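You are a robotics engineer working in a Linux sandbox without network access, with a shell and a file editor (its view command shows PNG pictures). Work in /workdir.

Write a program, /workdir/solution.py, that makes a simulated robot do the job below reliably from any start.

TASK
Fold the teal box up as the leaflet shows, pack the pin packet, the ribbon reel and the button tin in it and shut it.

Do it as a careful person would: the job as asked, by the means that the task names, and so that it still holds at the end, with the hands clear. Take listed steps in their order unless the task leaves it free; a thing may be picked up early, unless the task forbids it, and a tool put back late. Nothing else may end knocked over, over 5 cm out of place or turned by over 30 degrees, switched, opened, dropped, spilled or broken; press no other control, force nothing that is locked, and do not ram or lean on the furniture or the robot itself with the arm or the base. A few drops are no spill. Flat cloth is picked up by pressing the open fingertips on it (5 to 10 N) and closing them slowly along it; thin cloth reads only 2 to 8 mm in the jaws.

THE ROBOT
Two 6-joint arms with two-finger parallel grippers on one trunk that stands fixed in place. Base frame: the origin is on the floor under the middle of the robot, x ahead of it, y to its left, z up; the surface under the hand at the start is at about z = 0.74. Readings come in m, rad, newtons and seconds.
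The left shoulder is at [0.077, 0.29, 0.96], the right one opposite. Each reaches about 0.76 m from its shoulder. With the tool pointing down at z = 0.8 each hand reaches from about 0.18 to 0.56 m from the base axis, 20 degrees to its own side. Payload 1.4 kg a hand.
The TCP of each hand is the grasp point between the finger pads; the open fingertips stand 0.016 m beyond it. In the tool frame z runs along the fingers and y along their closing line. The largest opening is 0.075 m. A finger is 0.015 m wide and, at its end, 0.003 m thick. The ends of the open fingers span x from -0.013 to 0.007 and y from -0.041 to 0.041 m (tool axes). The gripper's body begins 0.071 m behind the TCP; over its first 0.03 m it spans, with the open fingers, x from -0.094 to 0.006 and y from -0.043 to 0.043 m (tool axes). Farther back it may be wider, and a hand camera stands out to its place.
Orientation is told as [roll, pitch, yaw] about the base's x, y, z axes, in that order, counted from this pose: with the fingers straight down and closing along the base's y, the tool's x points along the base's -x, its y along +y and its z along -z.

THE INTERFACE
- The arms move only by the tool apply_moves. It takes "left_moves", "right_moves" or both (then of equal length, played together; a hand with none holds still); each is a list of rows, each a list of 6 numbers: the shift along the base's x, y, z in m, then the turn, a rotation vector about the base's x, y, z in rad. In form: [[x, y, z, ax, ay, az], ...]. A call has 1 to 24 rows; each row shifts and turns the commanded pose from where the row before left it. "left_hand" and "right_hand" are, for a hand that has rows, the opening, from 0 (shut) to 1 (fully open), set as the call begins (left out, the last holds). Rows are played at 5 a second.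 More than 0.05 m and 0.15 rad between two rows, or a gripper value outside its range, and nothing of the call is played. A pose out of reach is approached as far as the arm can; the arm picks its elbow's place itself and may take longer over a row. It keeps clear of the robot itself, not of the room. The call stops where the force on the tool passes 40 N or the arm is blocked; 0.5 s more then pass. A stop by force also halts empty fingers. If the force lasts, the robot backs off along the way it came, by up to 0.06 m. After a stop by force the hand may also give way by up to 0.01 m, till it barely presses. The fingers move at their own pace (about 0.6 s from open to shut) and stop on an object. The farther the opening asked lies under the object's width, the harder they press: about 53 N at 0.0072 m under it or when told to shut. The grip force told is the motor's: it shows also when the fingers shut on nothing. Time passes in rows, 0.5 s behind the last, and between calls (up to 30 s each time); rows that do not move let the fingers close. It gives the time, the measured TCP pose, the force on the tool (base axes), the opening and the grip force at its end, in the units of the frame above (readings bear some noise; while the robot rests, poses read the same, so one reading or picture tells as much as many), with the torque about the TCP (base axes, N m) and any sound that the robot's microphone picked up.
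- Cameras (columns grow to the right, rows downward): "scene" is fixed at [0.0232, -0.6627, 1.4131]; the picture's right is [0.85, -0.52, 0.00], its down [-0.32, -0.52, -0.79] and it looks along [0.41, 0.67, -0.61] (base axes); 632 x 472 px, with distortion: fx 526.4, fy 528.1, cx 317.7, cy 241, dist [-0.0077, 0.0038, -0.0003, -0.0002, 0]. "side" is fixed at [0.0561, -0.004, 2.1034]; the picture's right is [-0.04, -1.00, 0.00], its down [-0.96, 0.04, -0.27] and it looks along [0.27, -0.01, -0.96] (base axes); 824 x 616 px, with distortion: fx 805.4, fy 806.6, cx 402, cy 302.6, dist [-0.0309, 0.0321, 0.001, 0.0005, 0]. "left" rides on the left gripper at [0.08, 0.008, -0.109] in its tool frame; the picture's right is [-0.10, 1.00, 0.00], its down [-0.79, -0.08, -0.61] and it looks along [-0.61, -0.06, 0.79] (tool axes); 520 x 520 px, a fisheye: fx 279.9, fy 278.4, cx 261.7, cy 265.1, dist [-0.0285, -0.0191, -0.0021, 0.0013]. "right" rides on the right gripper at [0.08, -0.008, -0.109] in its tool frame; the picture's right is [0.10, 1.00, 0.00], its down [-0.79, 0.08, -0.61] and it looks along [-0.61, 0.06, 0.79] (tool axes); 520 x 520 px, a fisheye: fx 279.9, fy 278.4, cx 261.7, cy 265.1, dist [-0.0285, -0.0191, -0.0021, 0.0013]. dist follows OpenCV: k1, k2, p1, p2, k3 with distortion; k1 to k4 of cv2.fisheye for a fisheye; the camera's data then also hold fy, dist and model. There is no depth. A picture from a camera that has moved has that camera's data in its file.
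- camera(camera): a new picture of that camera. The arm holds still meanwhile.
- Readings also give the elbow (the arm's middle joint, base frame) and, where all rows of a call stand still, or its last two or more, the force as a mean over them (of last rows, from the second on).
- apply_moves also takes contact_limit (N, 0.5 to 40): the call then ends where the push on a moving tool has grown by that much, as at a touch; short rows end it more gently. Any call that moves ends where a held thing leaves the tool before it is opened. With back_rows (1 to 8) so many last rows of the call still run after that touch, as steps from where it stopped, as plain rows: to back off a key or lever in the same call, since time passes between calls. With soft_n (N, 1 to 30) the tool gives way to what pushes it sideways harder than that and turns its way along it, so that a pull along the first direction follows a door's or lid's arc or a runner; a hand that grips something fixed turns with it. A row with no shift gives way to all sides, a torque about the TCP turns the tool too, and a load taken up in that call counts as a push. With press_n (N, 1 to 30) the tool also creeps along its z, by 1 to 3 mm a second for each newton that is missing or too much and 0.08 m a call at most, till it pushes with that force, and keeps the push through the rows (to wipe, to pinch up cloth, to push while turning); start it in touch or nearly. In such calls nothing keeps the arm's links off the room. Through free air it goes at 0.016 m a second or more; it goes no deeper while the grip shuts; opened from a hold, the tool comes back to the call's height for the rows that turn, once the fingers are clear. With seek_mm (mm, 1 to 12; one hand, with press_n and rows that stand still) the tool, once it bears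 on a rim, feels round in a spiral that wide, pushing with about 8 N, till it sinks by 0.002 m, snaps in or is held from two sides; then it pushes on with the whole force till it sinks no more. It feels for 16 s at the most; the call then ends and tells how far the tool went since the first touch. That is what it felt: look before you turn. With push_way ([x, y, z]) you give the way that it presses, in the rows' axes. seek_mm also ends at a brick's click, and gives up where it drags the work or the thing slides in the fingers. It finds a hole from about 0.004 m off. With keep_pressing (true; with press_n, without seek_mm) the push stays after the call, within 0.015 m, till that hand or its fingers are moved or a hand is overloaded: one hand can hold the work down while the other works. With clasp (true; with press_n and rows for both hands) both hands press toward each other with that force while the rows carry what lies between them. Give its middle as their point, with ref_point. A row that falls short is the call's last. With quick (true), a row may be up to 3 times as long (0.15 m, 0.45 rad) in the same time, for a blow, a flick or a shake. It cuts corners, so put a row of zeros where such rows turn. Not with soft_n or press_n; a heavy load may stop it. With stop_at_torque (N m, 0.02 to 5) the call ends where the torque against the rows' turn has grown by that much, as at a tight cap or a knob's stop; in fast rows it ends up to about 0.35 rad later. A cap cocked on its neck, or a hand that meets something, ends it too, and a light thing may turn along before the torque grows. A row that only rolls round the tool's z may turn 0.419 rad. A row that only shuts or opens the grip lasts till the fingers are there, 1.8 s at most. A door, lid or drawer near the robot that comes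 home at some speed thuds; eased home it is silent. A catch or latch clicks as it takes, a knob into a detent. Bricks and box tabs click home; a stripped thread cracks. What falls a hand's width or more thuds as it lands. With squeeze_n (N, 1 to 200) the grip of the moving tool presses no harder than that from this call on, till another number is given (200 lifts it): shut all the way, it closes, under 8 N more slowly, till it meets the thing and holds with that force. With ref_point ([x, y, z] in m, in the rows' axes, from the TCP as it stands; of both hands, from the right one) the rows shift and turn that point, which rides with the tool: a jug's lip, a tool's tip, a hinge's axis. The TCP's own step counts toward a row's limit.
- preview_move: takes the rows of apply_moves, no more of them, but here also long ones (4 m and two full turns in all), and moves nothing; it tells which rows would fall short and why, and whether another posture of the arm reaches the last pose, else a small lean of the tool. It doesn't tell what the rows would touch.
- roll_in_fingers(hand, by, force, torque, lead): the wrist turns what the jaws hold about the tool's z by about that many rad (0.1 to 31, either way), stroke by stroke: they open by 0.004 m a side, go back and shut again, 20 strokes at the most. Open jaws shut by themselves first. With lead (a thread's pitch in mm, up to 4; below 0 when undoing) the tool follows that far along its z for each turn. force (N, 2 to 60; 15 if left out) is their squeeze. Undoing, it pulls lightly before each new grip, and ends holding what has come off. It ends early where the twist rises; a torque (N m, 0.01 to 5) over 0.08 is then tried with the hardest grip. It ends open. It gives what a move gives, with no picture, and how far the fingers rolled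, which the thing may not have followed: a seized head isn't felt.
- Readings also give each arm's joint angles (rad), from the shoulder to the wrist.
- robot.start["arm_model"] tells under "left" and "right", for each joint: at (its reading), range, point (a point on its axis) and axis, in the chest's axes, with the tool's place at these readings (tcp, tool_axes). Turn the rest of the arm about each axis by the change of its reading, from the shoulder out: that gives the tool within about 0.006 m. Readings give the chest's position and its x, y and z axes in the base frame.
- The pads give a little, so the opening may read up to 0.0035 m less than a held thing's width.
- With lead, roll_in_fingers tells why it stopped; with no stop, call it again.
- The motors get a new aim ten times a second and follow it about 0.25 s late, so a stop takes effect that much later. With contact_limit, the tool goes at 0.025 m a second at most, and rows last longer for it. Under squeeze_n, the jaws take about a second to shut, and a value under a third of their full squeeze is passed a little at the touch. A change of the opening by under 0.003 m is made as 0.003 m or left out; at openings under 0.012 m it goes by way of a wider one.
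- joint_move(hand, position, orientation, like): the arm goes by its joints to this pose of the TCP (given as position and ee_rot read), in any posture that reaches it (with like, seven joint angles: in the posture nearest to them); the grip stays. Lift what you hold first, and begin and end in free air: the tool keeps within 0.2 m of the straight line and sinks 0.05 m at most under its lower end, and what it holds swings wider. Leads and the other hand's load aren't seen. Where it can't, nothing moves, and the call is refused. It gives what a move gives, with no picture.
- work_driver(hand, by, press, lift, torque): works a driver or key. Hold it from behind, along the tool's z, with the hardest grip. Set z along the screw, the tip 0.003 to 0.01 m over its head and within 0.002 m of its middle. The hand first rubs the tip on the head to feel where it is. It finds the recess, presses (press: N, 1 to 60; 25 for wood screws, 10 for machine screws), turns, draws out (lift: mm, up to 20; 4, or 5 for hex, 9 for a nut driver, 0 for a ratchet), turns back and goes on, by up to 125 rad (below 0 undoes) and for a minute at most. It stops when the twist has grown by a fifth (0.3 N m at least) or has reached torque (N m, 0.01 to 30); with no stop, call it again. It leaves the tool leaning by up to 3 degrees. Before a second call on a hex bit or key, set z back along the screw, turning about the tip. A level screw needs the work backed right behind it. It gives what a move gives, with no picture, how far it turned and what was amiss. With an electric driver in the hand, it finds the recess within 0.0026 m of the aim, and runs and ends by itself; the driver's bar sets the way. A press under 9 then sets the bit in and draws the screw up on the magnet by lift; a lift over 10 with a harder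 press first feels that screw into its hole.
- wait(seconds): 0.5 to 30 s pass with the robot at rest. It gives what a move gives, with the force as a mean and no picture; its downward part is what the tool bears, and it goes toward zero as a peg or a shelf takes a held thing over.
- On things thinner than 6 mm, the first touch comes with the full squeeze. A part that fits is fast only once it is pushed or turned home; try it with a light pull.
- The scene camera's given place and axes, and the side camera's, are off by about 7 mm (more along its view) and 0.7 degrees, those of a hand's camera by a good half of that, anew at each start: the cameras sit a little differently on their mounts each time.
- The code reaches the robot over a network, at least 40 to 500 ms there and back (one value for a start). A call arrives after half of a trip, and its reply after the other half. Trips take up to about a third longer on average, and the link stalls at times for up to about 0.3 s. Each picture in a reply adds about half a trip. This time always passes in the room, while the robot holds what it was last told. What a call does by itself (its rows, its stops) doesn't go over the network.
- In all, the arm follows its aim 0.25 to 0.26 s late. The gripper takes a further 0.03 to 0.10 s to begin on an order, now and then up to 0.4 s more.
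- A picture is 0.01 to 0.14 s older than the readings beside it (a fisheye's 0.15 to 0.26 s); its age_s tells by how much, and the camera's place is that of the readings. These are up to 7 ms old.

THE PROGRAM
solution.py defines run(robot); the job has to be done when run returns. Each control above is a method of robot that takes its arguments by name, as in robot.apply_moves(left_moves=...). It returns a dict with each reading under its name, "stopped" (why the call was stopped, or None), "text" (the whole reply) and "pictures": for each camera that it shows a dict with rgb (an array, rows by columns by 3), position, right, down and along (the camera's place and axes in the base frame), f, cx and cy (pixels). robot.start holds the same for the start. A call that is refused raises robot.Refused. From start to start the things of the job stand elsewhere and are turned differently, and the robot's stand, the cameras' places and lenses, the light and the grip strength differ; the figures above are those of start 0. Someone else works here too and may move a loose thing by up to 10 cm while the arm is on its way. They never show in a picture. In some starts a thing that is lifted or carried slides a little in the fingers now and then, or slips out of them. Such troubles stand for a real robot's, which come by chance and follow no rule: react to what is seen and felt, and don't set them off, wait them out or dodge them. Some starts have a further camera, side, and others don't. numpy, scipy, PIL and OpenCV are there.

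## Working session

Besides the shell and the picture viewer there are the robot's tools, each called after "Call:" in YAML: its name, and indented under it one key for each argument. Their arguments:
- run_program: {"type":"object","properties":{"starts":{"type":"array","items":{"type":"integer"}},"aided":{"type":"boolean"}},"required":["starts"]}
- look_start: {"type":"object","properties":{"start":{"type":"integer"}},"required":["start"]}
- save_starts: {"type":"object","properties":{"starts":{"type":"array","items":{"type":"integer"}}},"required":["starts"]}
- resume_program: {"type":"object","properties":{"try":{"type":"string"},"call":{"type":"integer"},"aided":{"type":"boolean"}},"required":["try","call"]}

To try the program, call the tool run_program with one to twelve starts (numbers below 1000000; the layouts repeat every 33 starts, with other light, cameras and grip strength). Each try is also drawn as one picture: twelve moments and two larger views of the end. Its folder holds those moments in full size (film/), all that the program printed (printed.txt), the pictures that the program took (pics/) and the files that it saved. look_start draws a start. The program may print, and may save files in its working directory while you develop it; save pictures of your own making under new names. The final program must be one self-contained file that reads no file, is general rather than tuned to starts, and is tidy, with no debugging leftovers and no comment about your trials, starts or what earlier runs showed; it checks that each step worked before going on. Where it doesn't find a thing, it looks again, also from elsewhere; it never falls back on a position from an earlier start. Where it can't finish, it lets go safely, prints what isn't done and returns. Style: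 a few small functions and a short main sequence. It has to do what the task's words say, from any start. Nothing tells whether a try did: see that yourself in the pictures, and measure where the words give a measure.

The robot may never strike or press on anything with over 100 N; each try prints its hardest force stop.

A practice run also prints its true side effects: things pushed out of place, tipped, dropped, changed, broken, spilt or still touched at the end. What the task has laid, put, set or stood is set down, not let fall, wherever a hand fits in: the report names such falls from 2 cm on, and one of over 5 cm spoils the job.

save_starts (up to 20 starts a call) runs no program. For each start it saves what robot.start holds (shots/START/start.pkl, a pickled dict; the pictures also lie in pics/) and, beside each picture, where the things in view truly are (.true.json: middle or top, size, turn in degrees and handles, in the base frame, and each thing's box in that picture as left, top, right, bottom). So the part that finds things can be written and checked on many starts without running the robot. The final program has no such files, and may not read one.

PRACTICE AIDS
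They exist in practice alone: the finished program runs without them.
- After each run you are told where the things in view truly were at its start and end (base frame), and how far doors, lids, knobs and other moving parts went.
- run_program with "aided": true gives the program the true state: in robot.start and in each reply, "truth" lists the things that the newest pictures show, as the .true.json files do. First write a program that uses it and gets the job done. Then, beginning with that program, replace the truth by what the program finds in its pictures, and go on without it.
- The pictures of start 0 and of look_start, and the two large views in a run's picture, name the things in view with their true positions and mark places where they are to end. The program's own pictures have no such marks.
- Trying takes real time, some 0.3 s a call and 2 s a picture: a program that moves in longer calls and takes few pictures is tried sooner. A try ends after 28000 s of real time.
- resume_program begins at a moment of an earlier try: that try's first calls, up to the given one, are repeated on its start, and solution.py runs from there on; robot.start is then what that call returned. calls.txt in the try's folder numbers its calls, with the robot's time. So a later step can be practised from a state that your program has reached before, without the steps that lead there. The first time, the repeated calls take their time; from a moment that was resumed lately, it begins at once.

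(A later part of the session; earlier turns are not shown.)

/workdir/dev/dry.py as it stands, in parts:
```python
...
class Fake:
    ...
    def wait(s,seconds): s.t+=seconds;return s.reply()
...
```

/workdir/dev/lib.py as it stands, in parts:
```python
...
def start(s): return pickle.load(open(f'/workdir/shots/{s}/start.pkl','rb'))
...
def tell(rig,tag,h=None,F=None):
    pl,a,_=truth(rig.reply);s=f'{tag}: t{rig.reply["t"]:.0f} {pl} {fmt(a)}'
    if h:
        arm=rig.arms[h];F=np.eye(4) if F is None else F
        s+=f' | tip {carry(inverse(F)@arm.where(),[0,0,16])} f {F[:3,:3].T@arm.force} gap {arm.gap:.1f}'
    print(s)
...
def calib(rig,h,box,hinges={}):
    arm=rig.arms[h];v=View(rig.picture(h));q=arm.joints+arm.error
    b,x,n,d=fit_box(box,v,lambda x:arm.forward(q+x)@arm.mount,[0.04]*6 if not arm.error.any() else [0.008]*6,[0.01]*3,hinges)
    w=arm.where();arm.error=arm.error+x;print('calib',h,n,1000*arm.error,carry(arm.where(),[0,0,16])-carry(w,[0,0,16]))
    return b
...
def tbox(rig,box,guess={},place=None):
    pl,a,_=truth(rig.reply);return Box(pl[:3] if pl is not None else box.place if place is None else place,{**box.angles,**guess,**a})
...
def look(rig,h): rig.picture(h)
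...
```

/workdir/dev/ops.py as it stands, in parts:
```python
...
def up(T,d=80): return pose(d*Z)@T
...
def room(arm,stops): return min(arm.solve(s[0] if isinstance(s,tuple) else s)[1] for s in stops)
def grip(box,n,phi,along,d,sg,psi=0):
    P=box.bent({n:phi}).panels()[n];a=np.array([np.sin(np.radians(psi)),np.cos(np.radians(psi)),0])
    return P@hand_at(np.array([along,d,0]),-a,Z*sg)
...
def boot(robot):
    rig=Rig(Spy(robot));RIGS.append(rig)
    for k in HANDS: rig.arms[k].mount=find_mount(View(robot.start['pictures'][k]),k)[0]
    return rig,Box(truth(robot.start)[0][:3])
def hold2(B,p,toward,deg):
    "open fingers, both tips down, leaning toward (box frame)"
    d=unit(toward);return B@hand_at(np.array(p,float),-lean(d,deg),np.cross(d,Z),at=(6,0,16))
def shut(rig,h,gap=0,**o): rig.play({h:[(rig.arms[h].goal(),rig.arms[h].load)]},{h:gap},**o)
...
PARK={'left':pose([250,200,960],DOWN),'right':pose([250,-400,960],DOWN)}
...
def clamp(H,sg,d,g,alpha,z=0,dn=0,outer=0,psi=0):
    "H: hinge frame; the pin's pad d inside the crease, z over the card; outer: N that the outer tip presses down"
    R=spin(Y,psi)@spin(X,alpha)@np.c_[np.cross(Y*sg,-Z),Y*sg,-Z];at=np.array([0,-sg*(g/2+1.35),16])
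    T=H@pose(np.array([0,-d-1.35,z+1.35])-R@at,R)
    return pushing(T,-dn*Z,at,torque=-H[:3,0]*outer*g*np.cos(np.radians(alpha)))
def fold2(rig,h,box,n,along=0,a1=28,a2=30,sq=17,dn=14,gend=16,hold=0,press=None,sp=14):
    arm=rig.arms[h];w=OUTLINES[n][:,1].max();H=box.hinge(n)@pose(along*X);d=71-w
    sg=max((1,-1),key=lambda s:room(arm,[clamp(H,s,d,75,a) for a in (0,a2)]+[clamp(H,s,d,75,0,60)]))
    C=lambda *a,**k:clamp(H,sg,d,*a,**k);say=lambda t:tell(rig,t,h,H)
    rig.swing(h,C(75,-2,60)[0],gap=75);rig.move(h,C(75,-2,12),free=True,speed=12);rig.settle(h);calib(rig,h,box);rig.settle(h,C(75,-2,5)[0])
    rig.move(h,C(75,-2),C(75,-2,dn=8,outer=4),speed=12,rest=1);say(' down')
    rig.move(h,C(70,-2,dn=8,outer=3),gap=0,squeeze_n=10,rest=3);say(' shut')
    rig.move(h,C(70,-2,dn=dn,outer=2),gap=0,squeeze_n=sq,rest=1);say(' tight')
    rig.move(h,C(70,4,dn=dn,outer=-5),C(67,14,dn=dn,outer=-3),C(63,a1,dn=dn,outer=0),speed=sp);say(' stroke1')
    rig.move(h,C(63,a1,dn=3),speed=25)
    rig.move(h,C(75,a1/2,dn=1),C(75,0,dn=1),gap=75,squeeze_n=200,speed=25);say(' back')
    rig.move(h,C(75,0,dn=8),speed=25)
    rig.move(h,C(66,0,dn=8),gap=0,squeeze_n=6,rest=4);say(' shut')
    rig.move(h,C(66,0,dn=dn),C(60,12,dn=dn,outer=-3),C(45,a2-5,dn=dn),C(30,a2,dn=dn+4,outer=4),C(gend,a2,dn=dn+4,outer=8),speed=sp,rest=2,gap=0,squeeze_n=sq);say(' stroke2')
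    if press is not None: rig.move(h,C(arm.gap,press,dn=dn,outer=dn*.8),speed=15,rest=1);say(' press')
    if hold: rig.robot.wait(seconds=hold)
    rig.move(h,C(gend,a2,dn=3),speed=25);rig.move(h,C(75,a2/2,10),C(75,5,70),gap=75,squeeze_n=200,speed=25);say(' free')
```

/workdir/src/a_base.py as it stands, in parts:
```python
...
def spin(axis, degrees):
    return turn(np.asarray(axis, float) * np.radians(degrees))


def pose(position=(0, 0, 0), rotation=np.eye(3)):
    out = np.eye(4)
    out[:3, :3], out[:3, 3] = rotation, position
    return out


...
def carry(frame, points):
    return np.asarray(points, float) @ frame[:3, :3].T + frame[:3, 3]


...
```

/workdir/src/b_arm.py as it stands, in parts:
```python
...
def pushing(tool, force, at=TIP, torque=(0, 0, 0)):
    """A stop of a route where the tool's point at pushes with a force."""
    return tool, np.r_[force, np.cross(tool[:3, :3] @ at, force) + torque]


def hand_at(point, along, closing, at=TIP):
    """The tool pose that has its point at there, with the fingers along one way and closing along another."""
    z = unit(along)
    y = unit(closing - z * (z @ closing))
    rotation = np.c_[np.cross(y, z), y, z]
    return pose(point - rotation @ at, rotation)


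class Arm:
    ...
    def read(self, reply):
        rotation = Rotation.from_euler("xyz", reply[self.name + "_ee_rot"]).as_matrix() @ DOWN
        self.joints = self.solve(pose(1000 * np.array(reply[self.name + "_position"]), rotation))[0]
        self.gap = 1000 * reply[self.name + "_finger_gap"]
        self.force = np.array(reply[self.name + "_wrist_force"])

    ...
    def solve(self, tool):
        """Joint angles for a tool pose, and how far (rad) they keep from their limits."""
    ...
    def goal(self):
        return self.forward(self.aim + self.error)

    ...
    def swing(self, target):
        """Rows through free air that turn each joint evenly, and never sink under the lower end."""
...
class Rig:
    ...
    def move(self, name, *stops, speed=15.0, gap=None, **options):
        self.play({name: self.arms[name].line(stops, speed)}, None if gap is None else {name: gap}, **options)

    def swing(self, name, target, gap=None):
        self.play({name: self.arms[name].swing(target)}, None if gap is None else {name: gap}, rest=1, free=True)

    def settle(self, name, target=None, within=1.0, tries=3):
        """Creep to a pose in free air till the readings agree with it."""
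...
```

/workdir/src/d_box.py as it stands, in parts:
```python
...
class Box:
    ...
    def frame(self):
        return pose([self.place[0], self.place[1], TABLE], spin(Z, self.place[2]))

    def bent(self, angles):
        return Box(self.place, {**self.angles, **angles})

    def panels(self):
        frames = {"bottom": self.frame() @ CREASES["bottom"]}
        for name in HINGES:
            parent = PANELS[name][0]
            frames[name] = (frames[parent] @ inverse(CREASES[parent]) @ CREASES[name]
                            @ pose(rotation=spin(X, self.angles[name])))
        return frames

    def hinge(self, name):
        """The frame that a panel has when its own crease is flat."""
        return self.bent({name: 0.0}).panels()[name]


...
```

Call:
run_program:
  starts: [26,8]
  aided: true

```text
start 26: the program ran to its end; ended at 89 s after 43 calls; force stops 0; side effects: none; picture: runs/043_start26/film.png
truly, at the start (base frame, m): teal box middle [0.429, -0.182, 0.741], turned -87.0 degrees; pin packet middle [0.438, 0.128, 0.756], turned -87.0 degrees; teal box inside top [0.431, -0.182, 0.743], turned -87.0 degrees; ribbon reel middle [0.363, 0.122, 0.756], turned 90.0 degrees; button tin middle [0.287, 0.131, 0.756], turned -98.0 degrees; teal box left front ear middle [0.323, -0.085, 0.741], turned to -0.0 degrees (shut 90.0, open 0.0); goods tray middle [0.363, 0.127, 0.745], turned -90.0 degrees; teal box wall top middle [0.306, -0.189, 0.741], turned to -0.0 degrees (shut 90.0, open 0.0); teal box front wall middle [0.331, -0.188, 0.741], turned to -0.0 degrees (shut 90.0, open 0.0); teal box inner wall middle [0.282, -0.191, 0.741], turned to 0.0 degrees (shut 90.0, open 0.0); teal box left side middle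 [0.423, -0.079, 0.741], turned to 0.0 degrees (shut 90.0, open 0.0); teal box right front ear middle [0.335, -0.291, 0.741], turned to -0.0 degrees (shut 90.0, open 0.0); teal box right side middle [0.435, -0.285, 0.741], turned to 0.0 degrees (shut 90.0, open 0.0); teal box left back ear middle [0.521, -0.074, 0.741], turned to 0.0 degrees (shut 90.0, open 0.0); teal box back wall middle [0.527, -0.177, 0.741], turned to -0.0 degrees (shut 90.0, open 0.0); teal box right back ear middle [0.533, -0.28, 0.741], turned to 0.0 degrees (shut 90.0, open 0.0)
truly, at the end (base frame, m): teal box middle [0.432, -0.185, 0.742], turned -85.0 degrees; pin packet middle [0.438, 0.128, 0.756], turned -87.0 degrees; teal box inside top [0.434, -0.184, 0.743], turned -85.0 degrees; ribbon reel middle [0.363, 0.122, 0.756], turned 90.0 degrees; button tin middle [0.287, 0.131, 0.756], turned -98.0 degrees; teal box left side middle [0.423, -0.085, 0.753], turned to 31.7 degrees (shut 90.0, open 0.0); teal box left front ear middle [0.323, -0.095, 0.753], turned to 0.2 degrees (shut 90.0, open 0.0); teal box left back ear middle [0.52, -0.076, 0.753], turned to 0.2 degrees (shut 90.0, open 0.0); teal box front wall middle [0.334, -0.194, 0.742], turned to 0.5 degrees (shut 90.0, open 0.0); teal box back wall middle [0.53, -0.175, 0.742], turned to -0.0 degrees (shut 90.0, open 0.0); teal box wall top middle [0.309, -0.196, 0.742], turned to -0.0 degrees (shut 90.0, open 0.0); teal box inner wall middle [0.285, -0.199, 0.742], turned to -0.0 degrees (shut 90.0, open 0.0); teal box left lid wing middle [0.616, -0.073, 0.742], turned to 0.1 degrees (shut 90.0, open 0.0); goods tray middle [0.363, 0.127, 0.745], turned -90.0 degrees; teal box right side middle [0.442, -0.285, 0.752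], turned to 29.2 degrees (shut 90.0, open 0.0); teal box lid middle [0.623, -0.167, 0.741], turned to 0.0 degrees (shut 90.0, open 0.0)
truly, parts that move: teal box left front ear turns from 90 (shut) to 0 (open) degrees: -0 at the start, -0 to 0.2 on the way, 0.2 at the end; teal box wall top turns from 90 (shut) to 0 (open) degrees: -0 at the start, -0 to -0 on the way, -0 at the end; teal box front wall turns from 90 (shut) to 0 (open) degrees: -0 at the start, -0 to 0.5 on the way, 0.5 at the end; teal box inner wall turns from 90 (shut) to 0 (open) degrees: 0 at the start, 0 to 0 on the way, -0 at the end; teal box left side turns from 90 (shut) to 0 (open) degrees: 0 at the start, 0 to 60 on the way, 31.7 at the end; teal box right front ear turns from 90 (shut) to 0 (open) degrees: -0 at the start, -0 to -0 on the way, -0 at the end; teal box right side turns from 90 (shut) to 0 (open) degrees: 0 at the start, 0 to 56.1 on the way, 29.2 at the end; teal box left back ear turns from 90 (shut) to 0 (open) degrees: 0 at the start, 0 to 0.2 on the way, 0.2 at the end
calib right 125 [ -9.2 -31.9  47.2 -55.7 -17.5  11.5] [2.3 0.4 1.2]
 down: t16 [ 429. -182.  -87.  741.    0.]  | tip [0.1 8.5 0.6] f [-0.1  0.6 11.9] gap 75.0
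 shut: t18 [ 429. -184.  -87.  741.    0.]  | tip [-0.1  8.5  0.6] f [ 1.3  1.7 11.8] gap 69.2
 tight: t19 [ 429. -184.  -87.  741.    0.]  | tip [0.3 9.6 0.5] f [-0.9  3.  17. ] gap 68.3
 stroke1: t22 [ 430. -183.  -87.  741.    0.] RS19 | tip [-1.1  0.2 14.5] f [ 0.3 -0.7 12.9] gap 46.1
 back: t26 [ 430. -184.  -86.  741.    0.] RS19 | tip [-0.1 19.4  4.5] f [0.  2.1 3.7] gap 74.8
 shut: t28 [ 430. -183.  -86.  741.    0.] RS19 | tip [-0.7 10.9  2.1] f [ 0.9  2.5 12.3] gap 59.6
 stroke2: t32 [ 431. -174.  -87.  741.    0.] RS54 | tip [-2.6  5.2 15.4] f [-0.8  7.6 20.6] gap 38.5
 free: t46 [ 425. -158.  -86.  741.    0.] RS29 | tip [-1.1 11.3 72.8] f [ 0.6  0.4 -0.2] gap 75.0
calib right 138 [  1.6 -27.3  50.5 -58.3 -15.6  19.5] [-3.6  3.1 -2.6]
 down: t59 [ 425. -158.  -86.  741.    0.] RS29 | tip [-0.2  8.3 -0.2] f [-0.2  1.2 10.8] gap 74.9
 shut: t61 [ 425. -158.  -86.  741.    0.] RS29 | tip [0.3 8.1 0.4] f [1.9 1.9 7.2] gap 70.2
 tight: t62 [ 426. -159.  -86.  741.    0.] LS2 RS29 | tip [ 0.3  9.8 -0.2] f [ 1.5  2.1 16.2] gap 63.7
 stroke1: t64 [ 426. -159.  -86.  741.    0.] LS46 RS29 | tip [-1.8  2.8 13.8] f [ 1.   3.  15.8] gap 57.5
 back: t68 [ 428. -165.  -85.  741.    0.] LS18 RS29 | tip [ 3.9 13.8  3.1] f [-1.4 -0.5  1.6] gap 75.0
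 shut: t70 [ 429. -166.  -85.  741.    0.] LS18 RS29 | tip [5.4 6.3 1.8] f [0.5 1.2 3.6] gap 54.7
 stroke2: t74 [ 430. -171.  -85.  741.    0.] LS56 RS29 | tip [1.6 0.8 9.7] f [ 0.8  6.8 22.2] gap 38.2
 free: t89 [ 432. -185.  -85.  742.    0.] LS32 RS29 | tip [ 3.  12.4 67.4] f [-1.8 -0.2  0.3] gap 74.8

start 8: the program crashed; ended at 21 s after 13 calls; force stops 1, the hardest at 40 N; side effects: notions is still touched; notions right side is still touched; picture: runs/043_start8/film.png
truly, at the start (base frame, m): teal box middle [0.409, -0.145, 0.741], turned -89.0 degrees; pin packet middle [0.428, 0.155, 0.756], turned 138.0 degrees; teal box inside top [0.41, -0.145, 0.743], turned -89.0 degrees; ribbon reel middle [0.477, 0.212, 0.756], turned -45.0 degrees; button tin middle [0.538, 0.259, 0.756], turned 127.0 degrees; teal box left front ear middle [0.307, -0.043, 0.741], turned to -0.0 degrees (shut 90.0, open 0.0); teal box inner wall middle [0.261, -0.147, 0.741], turned to 0.0 degrees (shut 90.0, open 0.0); teal box wall top middle [0.286, -0.146, 0.741], turned to -0.0 degrees (shut 90.0, open 0.0); teal box front wall middle [0.31, -0.146, 0.741], turned to -0.0 degrees (shut 90.0, open 0.0); teal box left side middle [0.408, -0.042, 0.741], turned to 0.0 degrees (shut 90.0, open 0.0); teal box right front ear middle [0.31, -0.249, 0.741], turned to -0.0 degrees (shut 90.0, open 0.0); goods tray middle [0.481, 0.208, 0.745], turned 135.0 degrees; teal box right side middle [0.41, -0.248, 0.741], turned to 0.0 degrees (shut 90.0, open 0.0); teal box left back ear middle [0.505, -0.041, 0.741], turned to 0.0 degrees (shut 90.0, open 0.0); teal box back wall middle [0.507, -0.144, 0.741], turned to -0.0 degrees (shut 90.0, open 0.0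); teal box right back ear middle [0.507, -0.247, 0.741], turned to 0.0 degrees (shut 90.0, open 0.0)
truly, at the end (base frame, m): teal box middle [0.409, -0.143, 0.741], turned -89.0 degrees; pin packet middle [0.428, 0.155, 0.756], turned 138.0 degrees; teal box inside top [0.411, -0.143, 0.743], turned -89.0 degrees; ribbon reel middle [0.477, 0.212, 0.756], turned -45.0 degrees; button tin middle [0.538, 0.259, 0.756], turned 127.0 degrees; teal box right side middle [0.41, -0.247, 0.742], turned to 1.9 degrees (shut 90.0, open 0.0); teal box right back ear middle [0.508, -0.245, 0.742], turned to 0.0 degrees (shut 90.0, open 0.0); teal box right front ear middle [0.31, -0.247, 0.742], turned to 0.0 degrees (shut 90.0, open 0.0); teal box front wall middle [0.311, -0.145, 0.742], turned to 0.2 degrees (shut 90.0, open 0.0); teal box back wall middle [0.507, -0.142, 0.742], turned to 0.0 degrees (shut 90.0, open 0.0); teal box wall top middle [0.286, -0.145, 0.742], turned to -0.0 degrees (shut 90.0, open 0.0); teal box inner wall middle [0.261, -0.145, 0.742], turned to -0.0 degrees (shut 90.0, open 0.0); teal box right lid wing middle [0.604, -0.235, 0.742], turned to 0.0 degrees (shut 90.0, open 0.0); teal box left side middle [0.408, -0.04, 0.742], turned to 0.0 degrees (shut 90.0, open 0.0); teal box lid middle [0.6, -0.141, 0.742], turned to -0.0 degrees (shut 90.0, open 0.0); teal box left back ear middle [0.505, -0.039, 0.742], turned to 0.0 degrees (shut 90.0, open 0.0)
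truly, parts that move: teal box left front ear turns from 90 (shut) to 0 (open) degrees: -0 at the start, -0 to -0 on the way, -0 at the end; teal box inner wall turns from 90 (shut) to 0 (open) degrees: 0 at the start, 0 to 0 on the way, -0 at the end; teal box wall top turns from 90 (shut) to 0 (open) degrees: -0 at the start, -0 to -0 on the way, -0 at the end; teal box front wall turns from 90 (shut) to 0 (open) degrees: -0 at the start, -0 to 0.2 on the way, 0.2 at the end; teal box left side turns from 90 (shut) to 0 (open) degrees: 0 at the start, 0 to 0 on the way, 0 at the end; teal box right front ear turns from 90 (shut) to 0 (open) degrees: -0 at the start, -0 to -0 on the way, 0 at the end; teal box right side turns from 90 (shut) to 0 (open) degrees: 0 at the start, 0 to 1.9 on the way, 1.9 at the end; teal box left back ear turns from 90 (shut) to 0 (open) degrees: 0 at the start, 0 to 0 on the way, 0 at the end
calib right 110 [  8.6 -47.2  69.3 -96.8  -3.6 -86.5] [6.  0.9 1.2]
 down: t18 [ 409. -145.  -89.  741.    0.]  | tip [-0.8 10.6  1.3] f [-0.6  0.5 12.6] gap 75.0
 shut: t19 [ 409. -146.  -89.  741.    0.]  | tip [-1.   8.3  1.2] f [ 1.1  2.3 10.3] gap 71.3
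[13] stops so far: 1, the hardest at 40 N
[13] stopped in row 3 (right hand): the force on the tool passed its limit at 40 N (the readings are from after the stop); the commanded pose is now the measured one
Traceback (most recent call last):
  File "solution.py", line 7, in run
    fold2(rig,h,box,'right side',sq=17 if A else 22,dn=14 if A else 18,a2=33,hold=10);look(rig,h)
    ~~~~~^^^^^^^^^^^^^^^^^^^^^^^^^^^^^^^^^^^^^^^^^^^^^^^^^^^^^^^^^^^^^^^^^^^^^^^^^^^^
  File "/workdir/dev/ops.py", line 149, in fold2
    rig.move(h,C(70,-2,dn=dn,outer=2),gap=0,squeeze_n=sq,rest=1);say(' tight')
    ~~~~~~~~^^^^^^^^^^^^^^^^^^^^^^^^^^^^^^^^^^^^^^^^^^^^^^^^^^^^
  File "lib", line 239, in move
  File "lib", line 233, in play
lib.Trouble: a move was stopped: stopped in row 3 (right hand): the force on the tool passed its limit at 40 N (the readings are from after the stop); the commanded pose is now the measured one
```

```bash
cd /workdir; python3 - <<'E'
s=open('dev/ops.py').read()
s=s[:s.index('def fold2')]+'''def stuck(w,d,s,phi):
    "roll and gap of a hand whose outer pad sticks to the panel's edge s above its tip"
    c,n=np.cos(np.radians(phi)),np.sin(np.radians(phi))
    def at(r): return np.array([d+r*c+1.35*n,r*n-1.35*c-1.35])
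    K=at(w);a=np.degrees(np.arctan2(K[1],K[0])-np.arcsin(min(1,s/np.linalg.norm(K))))
    if phi<90+a: return a,np.sqrt(K@K-s*s)
    Q=at(w-s);return np.degrees(np.arctan2(Q[1],Q[0])),np.linalg.norm(Q)
def fold2(rig,h,box,n,along=0,top=33,sq=14,dn=18,end=175,hold=0,sp=22,strokes=3):
    arm=rig.arms[h];w=OUTLINES[n][:,1].max()
    H=box.hinge(n)@pose(along*X)
    sg=max((1,-1),key=lambda s:room(arm,[clamp(H,s,71-w,75,a) for a in (0,top)]+[clamp(H,s,71-w,75,0,60)]))
    for k in range(strokes):
        phi=box.angles[n];H=box.hinge(n)@pose(along*X);d=71-w*np.cos(np.radians(phi));s=max(0,w*np.sin(np.radians(phi))-1)
        C=lambda *a,**k:clamp(H,sg,d,*a,**k);say=lambda t:tell(rig,t,h,H)
        if k==0: rig.swing(h,C(75,-2,60)[0],gap=75);rig.move(h,C(75,-2,12),free=True,speed=12);rig.settle(h);calib(rig,h,box)
        rig.settle(h,C(75,-2,5)[0])
        rig.move(h,C(75,-2),C(75,-2,dn=7,outer=3.5),speed=12)
        rig.move(h,C(70,-2,dn=7,outer=3),gap=0,squeeze_n=7,rest=3);g0=arm.gap
        rig.move(h,C(70,-2,dn=dn,outer=2),speed=12);say(f' tight {g0:.1f}')
        way=[(p,)+stuck(w,d,s,p) for p in np.arange(phi+10,125,12)];way=[x for x in way if x[1]<top and x[0]<100+x[1]]
        through=way[-1][0]>100
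        rig.move(h,*[C(g,a,dn=dn,outer=-6*np.cos(np.radians(p))) for p,a,g in way],C(way[-1][2]-2,top,dn=dn),speed=sp,gap=0,squeeze_n=sq);say(f' stroke{k} {way[-1][0]:.0f}')
        g=arm.gap
        if through:
            r=d*np.sin(np.radians(top))+1
            way=[stuck(r,d,0,p) for p in np.linspace(90+top,end,4)[1:]]
            rig.move(h,*[C(g,a,dn=dn+4,outer=13) for a,g in way],speed=12,rest=2);say(' press');g=arm.gap
            if hold: rig.robot.wait(seconds=hold)
        rig.move(h,C(g,top,dn=1),speed=25)
        rig.move(h,C(75,top/2,4),C(75,0,60 if through else 8),gap=75,squeeze_n=200,speed=25);say(' free')
        box=tbox(rig,box,{n:(phi+19)})
        if through: break
    return box
'''
open('dev/ops.py','w').write(s)
E
cat > solution.py <<'E'
import sys;sys.path.insert(0,'/workdir/dev')
from ops import *
def run(robot):
    rig,box=boot(robot);h='right';arm=rig.arms[h]
    rig.swing('left',PARK['left'])
    A=box.place[1]<-160
    box=fold2(rig,h,box,'right side',sq=14 if A else 12,end=145,hold=10,strokes=4);look(rig,h)
    box=fold2(rig,h,box,'left side',sq=14 if A else 16,dn=18 if A else 20,end=145,hold=10,strokes=4);look(rig,h)
E
python3 dev/dry.py 26 2>&1 | grep -av '^ *File\|\^\^' | tail -22
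```

```text
[1] 
 tight 2.7: t13 room 0.30 arms 151 table 67
 stroke0 46: t15 room 0.58 arms 286 table 52
 free: t19 room 0.55 arms 265 table 35
 tight 2.7: t25 room 0.80 arms 377 table 67
 stroke1 77: t27 room 0.57 arms 281 table 49
 free: t31 room 0.54 arms 263 table 35
 tight 2.7: t38 room 0.79 arms 372 table 67
 stroke2 120: t40 room 0.54 arms 267 table 43
 press: t43 room 0.54 arms 267 table 43
 free: t56 room 0.52 arms 257 table 35
 tight 2.7: t67 room 0.48 arms 217 table 67
 stroke0 46: t69 room 0.73 arms 236 table 52
 free: t73 room 0.66 arms 223 table 35
 tight 2.7: t80 room 0.64 arms 220 table 67
 stroke1 77: t82 room 0.73 arms 240 table 49
 free: t86 room 0.66 arms 225 table 35
 tight 2.7: t92 room 0.65 arms 226 table 67
 stroke2 120: t95 room 0.73 arms 244 table 43
 press: t97 room 0.95 arms 324 table 43
 free: t111 room 0.52 arms 231 table 35
```

Call:
run_program:
  starts: [26,8]
  aided: true

```text
start 26: the program ran to its end; ended at 164 s after 87 calls; force stops 0; side effects: none; picture: runs/044_start26/film.png
truly, at the start (base frame, m): teal box middle [0.429, -0.182, 0.741], turned -87.0 degrees; pin packet middle [0.438, 0.128, 0.756], turned -87.0 degrees; teal box inside top [0.431, -0.182, 0.743], turned -87.0 degrees; ribbon reel middle [0.363, 0.122, 0.756], turned 90.0 degrees; button tin middle [0.287, 0.131, 0.756], turned -98.0 degrees; teal box left front ear middle [0.323, -0.085, 0.741], turned to -0.0 degrees (shut 90.0, open 0.0); goods tray middle [0.363, 0.127, 0.745], turned -90.0 degrees; teal box wall top middle [0.306, -0.189, 0.741], turned to -0.0 degrees (shut 90.0, open 0.0); teal box front wall middle [0.331, -0.188, 0.741], turned to -0.0 degrees (shut 90.0, open 0.0); teal box inner wall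 middle [0.282, -0.191, 0.741], turned to 0.0 degrees (shut 90.0, open 0.0); teal box left side middle [0.423, -0.079, 0.741], turned to 0.0 degrees (shut 90.0, open 0.0); teal box right front ear middle [0.335, -0.291, 0.741], turned to -0.0 degrees (shut 90.0, open 0.0); teal box right side middle [0.435, -0.285, 0.741], turned to 0.0 degrees (shut 90.0, open 0.0); teal box left back ear middle [0.521, -0.074, 0.741], turned to 0.0 degrees (shut 90.0, open 0.0); teal box back wall middle [0.527, -0.177, 0.741], turned to -0.0 degrees (shut 90.0, open 0.0); teal box right back ear middle [0.533, -0.28, 0.741], turned to 0.0 degrees (shut 90.0, open 0.0)
truly, at the end (base frame, m): teal box middle [0.444, -0.223, 0.741], turned -82.0 degrees; pin packet middle [0.438, 0.128, 0.756], turned -87.0 degrees; teal box inside top [0.445, -0.223, 0.743], turned -82.0 degrees; ribbon reel middle [0.363, 0.122, 0.756], turned 90.0 degrees; button tin middle [0.287, 0.131, 0.756], turned -98.0 degrees; teal box left side middle [0.431, -0.139, 0.763], turned to 78.9 degrees (shut 90.0, open 0.0); teal box left back ear middle [0.527, -0.124, 0.762], turned to -1.1 degrees (shut 90.0, open 0.0); teal box left front ear middle [0.332, -0.153, 0.762], turned to -1.1 degrees (shut 90.0, open 0.0); teal box front wall middle [0.346, -0.238, 0.742], turned to 0.1 degrees (shut 90.0, open 0.0); teal box back wall middle [0.541, -0.209, 0.741], turned to -0.0 degrees (shut 90.0, open 0.0); teal box wall top middle [0.322, -0.242, 0.742], turned to -0.0 degrees (shut 90.0, open 0.0); teal box right side middle [0.456, -0.307, 0.763], turned to 83.3 degrees (shut 90.0, open 0.0); teal box inner wall middle [0.298, -0.245, 0.742], turned to -0.0 degrees (shut 90.0, open 0.0); teal box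 left lid wing middle [0.622, -0.103, 0.742], turned to 0.1 degrees (shut 90.0, open 0.0); teal box right back ear middle [0.552, -0.292, 0.763], turned to 0.4 degrees (shut 90.0, open 0.0); teal box right front ear middle [0.357, -0.321, 0.763], turned to 0.4 degrees (shut 90.0, open 0.0)
truly, parts that move: teal box left front ear turns from 90 (shut) to 0 (open) degrees: -0 at the start, -10.4 to 0.3 on the way, -1.1 at the end; teal box wall top turns from 90 (shut) to 0 (open) degrees: -0 at the start, -0 to -0 on the way, -0 at the end; teal box front wall turns from 90 (shut) to 0 (open) degrees: -0 at the start, -0 to 0.5 on the way, 0.1 at the end; teal box inner wall turns from 90 (shut) to 0 (open) degrees: 0 at the start, 0 to 0 on the way, -0 at the end; teal box left side turns from 90 (shut) to 0 (open) degrees: 0 at the start, 0 to 141.7 on the way, 78.9 at the end; teal box right front ear turns from 90 (shut) to 0 (open) degrees: -0 at the start, -11.5 to 0.4 on the way, 0.4 at the end; teal box right side turns from 90 (shut) to 0 (open) degrees: 0 at the start, 0 to 141.7 on the way, 83.3 at the end; teal box left back ear turns from 90 (shut) to 0 (open) degrees: 0 at the start, -10.7 to 0.3 on the way, -1.1 at the end
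 | tip [ 0.5  7.5 -0.5] f [-1.5  1.3 21.2] gap 70.9
 stroke1 53: t34 [ 430. -185.  -86.  741.    0.] RS59 | tip [-1.3 -2.1 18.6] f [ 0.7  1.  18.9] gap 59.3
 free: t38 [ 429. -177.  -87.  742.    0.] RS26 | tip [ 1.  10.3  7.5] f [-2.7  0.1 -0.2] gap 74.7
 tight 70.6: t46 [ 429. -178.  -87.  741.    0.] RS26 | tip [ 1.2  4.2 -0.7] f [ 0.5  0.2 21.2] gap 70.6
 stroke2 84: t49 [ 429. -178.  -87.  741.    0.] RS93 | tip [ -1.  -10.7  15.8] f [ 1.3 -0.2 19.4] gap 48.4
 free: t53 [ 426. -152.  -87.  741.    0.] RS51 | tip [1.4 5.7 9.5] f [-2.  -0.8 -0.1] gap 74.9
 tight 58.8: t62 [ 427. -155.  -87.  741.    0.] RS85 | tip [  0.4 -14.4  -0.3] f [ 2.2 -0.5 19.5] gap 41.6
 stroke3 109: t65 [ 427. -155.  -87.  741.    0.] RS134 | tip [ -2.  -24.8  10.4] f [ 0.6  2.  18.1] gap 28.1
 press: t67 [ 427. -155.  -87.  741.    0.] RS141 RF-10 RB-10 | tip [ -1.1 -17.4  10.5] f [-0.6  2.5 19.4] gap 8.4
 free: t82 [ 422. -134.  -85.  742.    0.] RS84 | tip [ 1.5 -5.3 60.5] f [-1.3 -0.2 -0.8] gap 74.8
calib right 120 [  1.3 -26.2  50.4 -52.6 -17.7   7.8] [-5.8  1.9 -1.9]
 tight 55.5: t98 [ 425. -144.  -85.  741.    0.] LS2 RS84 | tip [ 3.6 10.5  0.3] f [-0.5  0.7 10.8] gap 40.9
 stroke0 46: t101 [ 426. -151.  -85.  741.    0.] LS10 RS84 | tip [ 0.2 -6.   6.7] f [0.8 2.4 6.8] gap 23.6
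 free: t104 [ 429. -160.  -84.  742.    0.] LS10 RS84 | tip [ 1.7 12.7  7. ] f [-1.6 -1.2  0.5] gap 74.8
 tight 69.8: t114 [ 429. -159.  -84.  741.    0.] LS11 RS84 | tip [ 1.4  6.9 -0.4] f [ 1.   2.4 15.9] gap 69.8
 stroke1 56: t116 [ 429. -159.  -84.  741.    0.] LS64 RS84 | tip [-1.2 -1.6 15.5] f [ 0.1  1.  18.4] gap 56.8
 free: t120 [ 434. -179.  -82.  742.    0.] LS29 RS84 | tip [-0.   8.3  8.2] f [-2.7 -1.4  0. ] gap 75.0
 tight 70.2: t129 [ 434. -178.  -82.  741.    0.] LS30 RS84 | tip [-0.7  2.6 -0.5] f [-0.1  1.3 18.4] gap 69.8
 stroke2 99: t131 [ 435. -179.  -82.  741.    0.] LS96 RS84 | tip [-2.4 -8.2 11.4] f [-0.1  1.  19.8] gap 41.0
 free: t135 [ 439. -201.  -81.  742.    0.] LS57 RS83 | tip [ 0.8  7.8 10. ] f [-2.7 -0.4  0.7] gap 75.0
 tight 57.6: t144 [ 439. -200.  -81.  741.    0.] LS87 RS83 | tip [ -0.  -17.2  -0.6] f [ 1.8 -0.8 16.7] gap 43.3
 stroke3 103: t146 [ 439. -200.  -81.  741.    0.] LS133 RS83 | tip [ -0.5 -26.9   8.3] f [ 0.4  1.8 16.1] gap 30.5
 press: t148 [ 439. -201.  -81.  741.    0.] LS142 LF-10 LB-11 RS83 | tip [ -0.6 -21.1   9.9] f [-1.1  2.8 16.7] gap 8.5
 free: t163 [ 444. -223.  -82.  741.    0.] LS79 RS83 | tip [ 8.7 -2.4 67.4] f [ 0.1 -1.  -0.2] gap 74.8

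start 8: the program crashed; ended at 144 s after 76 calls; force stops 0; side effects: notions is still touched; notions left side is still touched; picture: runs/044_start8/film.png
truly, at the start (base frame, m): teal box middle [0.409, -0.145, 0.741], turned -89.0 degrees; pin packet middle [0.428, 0.155, 0.756], turned 138.0 degrees; teal box inside top [0.41, -0.145, 0.743], turned -89.0 degrees; ribbon reel middle [0.477, 0.212, 0.756], turned -45.0 degrees; button tin middle [0.538, 0.259, 0.756], turned 127.0 degrees; teal box left front ear middle [0.307, -0.043, 0.741], turned to -0.0 degrees (shut 90.0, open 0.0); teal box inner wall middle [0.261, -0.147, 0.741], turned to 0.0 degrees (shut 90.0, open 0.0); teal box wall top middle [0.286, -0.146, 0.741], turned to -0.0 degrees (shut 90.0, open 0.0); teal box front wall middle [0.31, -0.146, 0.741], turned to -0.0 degrees (shut 90.0, open 0.0); teal box left side middle [0.408, -0.042, 0.741], turned to 0.0 degrees (shut 90.0, open 0.0); teal box right front ear middle [0.31, -0.249, 0.741], turned to -0.0 degrees (shut 90.0, open 0.0); goods tray middle [0.481, 0.208, 0.745], turned 135.0 degrees; teal box right side middle [0.41, -0.248, 0.741], turned to 0.0 degrees (shut 90.0, open 0.0); teal box left back ear middle [0.505, -0.041, 0.741], turned to 0.0 degrees (shut 90.0, open 0.0); teal box back wall middle [0.507, -0.144, 0.741], turned to -0.0 degrees (shut 90.0, open 0.0); teal box right back ear middle [0.507, -0.247, 0.741], turned to 0.0 degrees (shut 90.0, open 0.0)
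truly, at the end (base frame, m): teal box middle [0.411, -0.118, 0.742], turned -89.0 degrees; pin packet middle [0.428, 0.155, 0.756], turned 138.0 degrees; teal box inside top [0.413, -0.118, 0.743], turned -89.0 degrees; ribbon reel middle [0.477, 0.212, 0.756], turned -45.0 degrees; button tin middle [0.538, 0.259, 0.756], turned 127.0 degrees; teal box left side middle [0.41, -0.047, 0.76], turned to 121.8 degrees (shut 90.0, open 0.0); teal box left back ear middle [0.508, -0.046, 0.76], turned to 0.3 degrees (shut 90.0, open 0.0); teal box left front ear middle [0.31, -0.049, 0.76], turned to 0.1 degrees (shut 90.0, open 0.0); teal box back wall middle [0.51, -0.116, 0.742], turned to 0.0 degrees (shut 90.0, open 0.0); teal box front wall middle [0.313, -0.119, 0.742], turned to 0.5 degrees (shut 90.0, open 0.0); teal box wall top middle [0.288, -0.12, 0.742], turned to -0.0 degrees (shut 90.0, open 0.0); teal box right side middle [0.413, -0.204, 0.763], turned to 75.8 degrees (shut 90.0, open 0.0); teal box inner wall middle [0.264, -0.12, 0.742], turned to -0.0 degrees (shut 90.0, open 0.0); teal box right back ear middle [0.51, -0.203, 0.762], turned to -1.2 degrees (shut 90.0, open 0.0); teal box right front ear middle [0.312, -0.206, 0.762], turned to -1.1 degrees (shut 90.0, open 0.0); teal box left lid wing middle [0.604, -0.021, 0.742], turned to 0.1 degrees (shut 90.0, open 0.0)
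truly, parts that move: teal box left front ear turns from 90 (shut) to 0 (open) degrees: -0 at the start, -0 to 0.1 on the way, 0.1 at the end; teal box inner wall turns from 90 (shut) to 0 (open) degrees: 0 at the start, 0 to 0 on the way, -0 at the end; teal box wall top turns from 90 (shut) to 0 (open) degrees: -0 at the start, -0 to -0 on the way, -0 at the end; teal box front wall turns from 90 (shut) to 0 (open) degrees: -0 at the start, -0 to 0.5 on the way, 0.5 at the end; teal box left side turns from 90 (shut) to 0 (open) degrees: 0 at the start, 0 to 121.8 on the way, 121.8 at the end; teal box right front ear turns from 90 (shut) to 0 (open) degrees: -0 at the start, -9 to -0 on the way, -1.1 at the end; teal box right side turns from 90 (shut) to 0 (open) degrees: 0 at the start, 0 to 140.8 on the way, 75.8 at the end; teal box left back ear turns from 90 (shut) to 0 (open) degrees: 0 at the start, 0 to 0.3 on the way, 0.3 at the end
2.  10.1] f [-1.  -0.3 -0.1] gap 75.0
 tight 67.9: t51 [ 409. -125.  -91.  741.    0.] RS29 | tip [3.  6.  3.1] f [ 1.6  2.7 22.6] gap 67.9
 stroke2 99: t53 [ 409. -125.  -91.  741.    0.] RS101 | tip [ -1.6 -11.   19.4] f [-0.5  1.  20.2] gap 40.5
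 free: t57 [408. -97. -92. 742.   0.] RS59 | tip [0.8 5.8 9.6] f [-2.8 -0.8 -0.7] gap 74.7
 tight 58.2: t67 [408. -99. -92. 741.   0.] RS87 | tip [ -0.1 -16.2   3.2] f [ 0.6  0.3 20.4] gap 43.7
 stroke3 105: t72 [408. -99. -92. 741.   0.] RS141 RF-9 RB-9 | tip [ -4.8 -17.9  16.6] f [-1.4  3.1 17.1] gap 9.0
 press: t74 [408. -99. -92. 741.   0.] RS134 | tip [ -3.9 -14.7  18.8] f [-1.3  0.2 20.8] gap 4.8
 free: t89 [403. -76. -91. 741.   0.] RS77 | tip [ -1.2 -11.5  62.4] f [-2.  -1.2 -0.4] gap 75.0
calib right 83 [ 19.5 -41.8  78.5 -99.8   2.2 -79.7] [-3.   1.  -6.9]
 tight 69.9: t106 [403. -75. -91. 741.   0.] RS77 | tip [-0.9  7.7  0.5] f [-0.5  1.3 16.7] gap 69.9
 stroke0 46: t108 [403. -75. -91. 741.   0.] LS17 RS77 | tip [-5.7 -6.5 15.2] f [-0.   1.5 16. ] gap 57.3
 free: t112 [405. -75. -91. 741.   0.] LS17 RS76 | tip [ 1.9 12.8 10.4] f [-2.6 -1.7  0.7] gap 74.5
 tight 72.2: t122 [405. -74. -91. 741.   0.] LS17 RS76 | tip [0.1 4.4 0.3] f [-0.3  1.5 16.6] gap 72.2
 stroke1 75: t124 [405. -75. -91. 741.   0.] LS70 RS76 | tip [-5.2 -8.6 15. ] f [-0.5  1.7 16. ] gap 56.4
 free: t128 [410. -98. -90. 741.   0.] LS30 RS76 | tip [ 2.4 13.2  8.7] f [-3.  -2.9  0.3] gap 75.0
 tight 57.5: t138 [ 412. -108.  -90.  741.    0.] LS35 RS76 | tip [6.6 6.1 1. ] f [ 1.1  0.6 16.8] gap 34.7
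 stroke2 100: t142 [ 412. -114.  -90.  741.    0.] LS84 RS76 | tip [  2.  -11.7  14.2] f [-1.7  1.4 16.1] gap 21.6
[76] stopped in row 3 (right hand): the held thing left the tool; the commanded pose is now the measured one
Traceback (most recent call last):
  File "solution.py", line 8, in run
    box=fold2(rig,h,box,'left side',sq=14 if A else 16,dn=18 if A else 20,end=145,hold=10,strokes=4);look(rig,h)
  File "/workdir/dev/ops.py", line 170, in fold2
    rig.move(h,C(g,top,dn=1),speed=25)
    ~~~~~~~~^^^^^^^^^^^^^^^^^^^^^^^^^^
  File "lib", line 239, in move
  File "lib", line 233, in play
lib.Trouble: a move was stopped: stopped in row 3 (right hand): the held thing left the tool; the commanded pose is now the measured one
```

```bash
cd /workdir; python3 - <<'E'
s=open('dev/ops.py').read()
s=s[:s.index('def fold2')]+'''def fold2(rig,h,box,n,along=0,top=33,sq=14,dn=18,end=175,hold=0,sp=22,strokes=5):
    arm=rig.arms[h];w=OUTLINES[n][:,1].max()
    H=box.hinge(n)@pose(along*X)
    sg=max((1,-1),key=lambda s:room(arm,[clamp(H,s,75-w,75,a) for a in (0,top)]+[clamp(H,s,71-w,75,0,60)]))
    for k in range(strokes):
        phi=box.angles[n];H=box.hinge(n)@pose(along*X);d=74-w*np.cos(np.radians(phi));s=max(0,w*np.sin(np.radians(phi))-1)
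        C=lambda *a,**k:clamp(H,sg,d,*a,**k);say=lambda t:tell(rig,t,h,H);O=lambda o,*a,**k:clamp(H,sg,d-o,*a,**k)
        if k==0: rig.swing(h,O(9,75,-4,60)[0],gap=75);rig.move(h,O(9,75,-4,14),free=True,speed=12);rig.settle(h);calib(rig,h,box)
        rig.settle(h,O(9,75,-4,8)[0],within=2)
        rig.move(h,O(9,75,-4,2.5,dn=2,outer=2),O(-2,75,-4,2.5,dn=2,outer=2),C(75,-2,dn=7,outer=3.5),speed=10)
        rig.move(h,C(73,-2,dn=7,outer=3),gap=0,squeeze_n=7,rest=2);g0=arm.gap
        rig.move(h,C(73,-2,dn=dn,outer=2),speed=12)
        way=[(p,)+stuck(w,d,s,p) for p in np.arange(phi+10,125,12)];way=[x for x in way if x[1]<top and x[0]<100+x[1]]
        rig.move(h,*[C(g,a,dn=dn,outer=-6*np.cos(np.radians(p))) for p,a,g in way],C(way[-1][2]-2,top,dn=dn),speed=sp,gap=0,squeeze_n=sq);say(f' stroke{k} {g0:.0f} {phi:.0f}>{way[-1][0]:.0f}')
        g=arm.gap;through=way[-1][0]>100 and g<45
        if through:
            r=d*np.sin(np.radians(top))+1
            way=[stuck(r,d,0,p) for p in np.linspace(90+top,end,4)[1:]]
            rig.move(h,*[C(g,a,dn=dn+4,outer=13) for a,g in way],speed=12,rest=2);say(' press');g=arm.gap
            if hold: rig.robot.wait(seconds=hold)
        rig.move(h,C(g,top,dn=10),speed=25)
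        rig.move(h,C(75,top*.7,dn=8),C(75,0,dn=5),C(75,0,60 if through else 10),gap=75,squeeze_n=200,speed=25);say(' free')
        box=tbox(rig,box,{n:(phi+19)})
        if through: break
    return box
def wall_grip(box,n,along,sg,depth=22):
    if n=='front': return box.frame()@hand_at(np.array([along,-73.2,depth]),-Z,Y*sg)
    return grip(box,n,88,along,depth,sg)
def carry_to(rig,box,goal,walls=('front','left side','right side'),middle=110):
    h='right';arm=rig.arms[h];goal=np.array(goal,float)
    off=lambda yaw:np.r_[(spin(Z,yaw)@Y*middle)[:2],0]
    for _ in range(4):
        if np.abs(box.place-goal).max()<12: break
        way=[Box(p-off(p[2]),box.angles) for p in np.linspace(box.place+off(box.place[2]),goal+off(goal[2]),21)]
        def stops(n,al,sg):
            out=[]
            for b in way:
                T=wall_grip(b,n,al,sg)
                if min(arm.solve(T)[1],arm.solve(up(T,60))[1])<0.08 or np.linalg.norm((T[:3,3]-arm.base)[:2])<230: break
                out.append(T)
            return out
        n,al,sg=max(((n,al,sg) for n in walls for al in (0,-25,25) for sg in (1,-1)),key=lambda o:len(stops(*o)));st=stops(n,al,sg);print('carry',n,al,sg,len(st))
        rig.swing(h,up(st[0],60),gap=45);rig.move(h,st[0],speed=12);shut(rig,h)
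        rig.move(h,*[up(T,3) for T in st],st[-1],speed=25,rest=1);shut(rig,h,45);rig.move(h,up(st[-1],60));tell(rig,'carried')
        box=tbox(rig,box,place=way[len(st)-1].place)
        k=round((way[len(st)-1].place[2]-box.place[2])/360);box.place[2]+=360*k
    return box
def rim_hold(B,x,y=-64,z=33,deg=44,F=(0,0,0)):
    return pushing(hold2(B,[x,y,z],-Y,deg),B[:3,:3]@F,(6,0,16))
def wing_grip(box,n,b,sg,lam,r=90):
    P=box.bent({'back':b,'lid':0,n:90}).panels();p=carry(P[n],[0,14,0])+P['lid'][:3,1]*(r-71.5);B=box.frame()[:3,:3]
    return hand_at(p,B@spin(X,lam)@-Z,B@X*sg)
def lid_push(box,b,l,r,lam,sg,F=0,drag=0,x=0):
    P=box.bent({'back':b,'lid':l}).panels()['lid'];B=box.frame()[:3,:3]@spin(X,-lam)
    return pushing(hand_at(carry(P,[x,r,-2.7]),B@-Z,B@Y*sg),F*P[:3,2]+drag*P[:3,1])
'''
open('dev/ops.py','w').write(s)
E
cat > /tmp/st.py <<'E'
import sys;sys.path.insert(0,'/workdir/dev')
from ops import *
S=start(26);R=Arm('right',S);L=Arm('left',S)
ang={**dict.fromkeys(HINGES,0.),**{n:90 for n in HINGES if 'side' in n or 'ear' in n or n in('front','rim','inner')}}
for yaw in (-150,-165,-180,-195,-210):
  for x in (380,420,460):
    for y in (-130,-180):
        b=Box((x,y,yaw),ang);B=b.frame();o=[]
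        for n in ('left wing','right wing','flap'):
            H=b.hinge(n);o.append(max(room(R,[clamp(H,s,40,75,0,70),clamp(H,s,40,75,0),clamp(H,s,40,35,33),clamp(H,s,55,30,33)]) for s in (1,-1)))
        o.append(room(L,[rim_hold(B,0),up(rim_hold(B,0)[0],50)]))
        o.append(max(room(R,[wing_grip(b,n,bb,s,-25+bb*.72) for bb in (0,45,90)]) for s in(1,-1) for n in ('left wing',)))
        o.append(max(room(R,[lid_push(b,*w,s) for w in ((45,0,120,58),(90,0,120,55),(90,45,120,40),(90,90,120,25))]) for s in(1,-1)))
        print(yaw,x,y,np.round(100*np.array(o)),[carry(B,p)[:2].round() for p in ([-112,200,0],[0,298,0])])
E
python3 /tmp/st.py
```

```text
-150 380 -130 [ 28.  -2.  35.  98.  -9. -92.] [array([ 577., -247.]), array([ 529., -388.])]
-150 380 -180 [ 26. -15.  32. 118. -19. -78.] [array([ 577., -297.]), array([ 529., -438.])]
-150 420 -130 [  6. -25. -11. 111. -57. -88.] [array([ 617., -247.]), array([ 569., -388.])]
-150 420 -180 [  -6.  -16.  -19.  131.  -66. -101.] [array([ 617., -297.]), array([ 569., -438.])]
-150 460 -130 [ -34.  -63.  -59.  127. -125. -135.] [array([ 657., -247.]), array([ 609., -388.])]
-150 460 -180 [ -26.  -54.  -46.  122. -134. -167.] [array([ 657., -297.]), array([ 609., -438.])]
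-165 380 -130 [ 49.  17.  55. 106.  14. -45.] [array([ 540., -294.]), array([ 457., -418.])]
-165 380 -180 [ 47.  10.  52. 124.   7. -67.] [array([ 540., -344.]), array([ 457., -468.])]
-165 420 -130 [ 33.  -1.  42. 114.  -3. -59.] [array([ 580., -294.]), array([ 497., -418.])]
-165 420 -180 [ 29.   2.  37. 119.  -1. -87.] [array([ 580., -344.]), array([ 497., -468.])]
-165 460 -130 [  15.  -38.   11.  110.  -33. -101.] [array([ 620., -294.]), array([ 537., -418.])]
-165 460 -180 [  18.  -37.   -3.  115.  -48. -102.] [array([ 620., -344.]), array([ 537., -468.])]
-180 380 -130 [48. 30. 70. 98. -7.  7.] [array([ 492., -330.]), array([ 380., -428.])]
-180 380 -180 [ 56.  30.  67. 103.   9. -12.] [array([ 492., -380.]), array([ 380., -478.])]
-180 420 -130 [ 54.  16.  61.  95. -20.  -2.] [array([ 532., -330.]), array([ 420., -428.])]
-180 420 -180 [ 51.  16.  57.  99.   0. -25.] [array([ 532., -380.]), array([ 420., -478.])]
-180 460 -130 [ 42.  -3.  50.  93. -38. -18.] [array([ 572., -330.]), array([ 460., -428.])]
-180 460 -180 [ 42.  -3.  45.  70. -30. -52.] [array([ 572., -380.]), array([ 460., -478.])]
-195 380 -130 [ 33.  44.  80.  84. -28.  44.] [array([ 436., -352.]), array([ 303., -418.])]
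-195 380 -180 [30. 42. 78. 87. -8. 24.] [array([ 436., -402.]), array([ 303., -468.])]
-195 420 -130 [ 49.  35.  72.  81. -35.  45.] [array([ 476., -352.]), array([ 343., -418.])]
-195 420 -180 [ 47.  31.  72.  48. -17.  22.] [array([ 476., -402.]), array([ 343., -468.])]
-195 460 -130 [ 56.  22.  61.  34. -52.  43.] [array([ 516., -352.]), array([ 383., -418.])]
-195 460 -180 [ 55.  18.  64.  -2. -47.  19.] [array([ 516., -402.]), array([ 383., -468.])]
-210 380 -130 [ 29.  39.  57.  50. -38.  55.] [array([ 377., -359.]), array([ 231., -388.])]
-210 380 -180 [ 21.  34.  66.  15. -20.  55.] [array([ 377., -409.]), array([ 231., -438.])]
-210 420 -130 [ 44.  50.  65.   1. -49.  53.] [array([ 417., -359.]), array([ 271., -388.])]
-210 420 -180 [ 37.  46.  73. -37. -39.  56.] [array([ 417., -409.]), array([ 271., -438.])]
-210 460 -130 [ 59.  38.  54. -57. -62.  52.] [array([ 457., -359.]), array([ 311., -388.])]
-210 460 -180 [ 54.  35.  62. -94. -59.  54.] [array([ 457., -409.]), array([ 311., -438.])]
```

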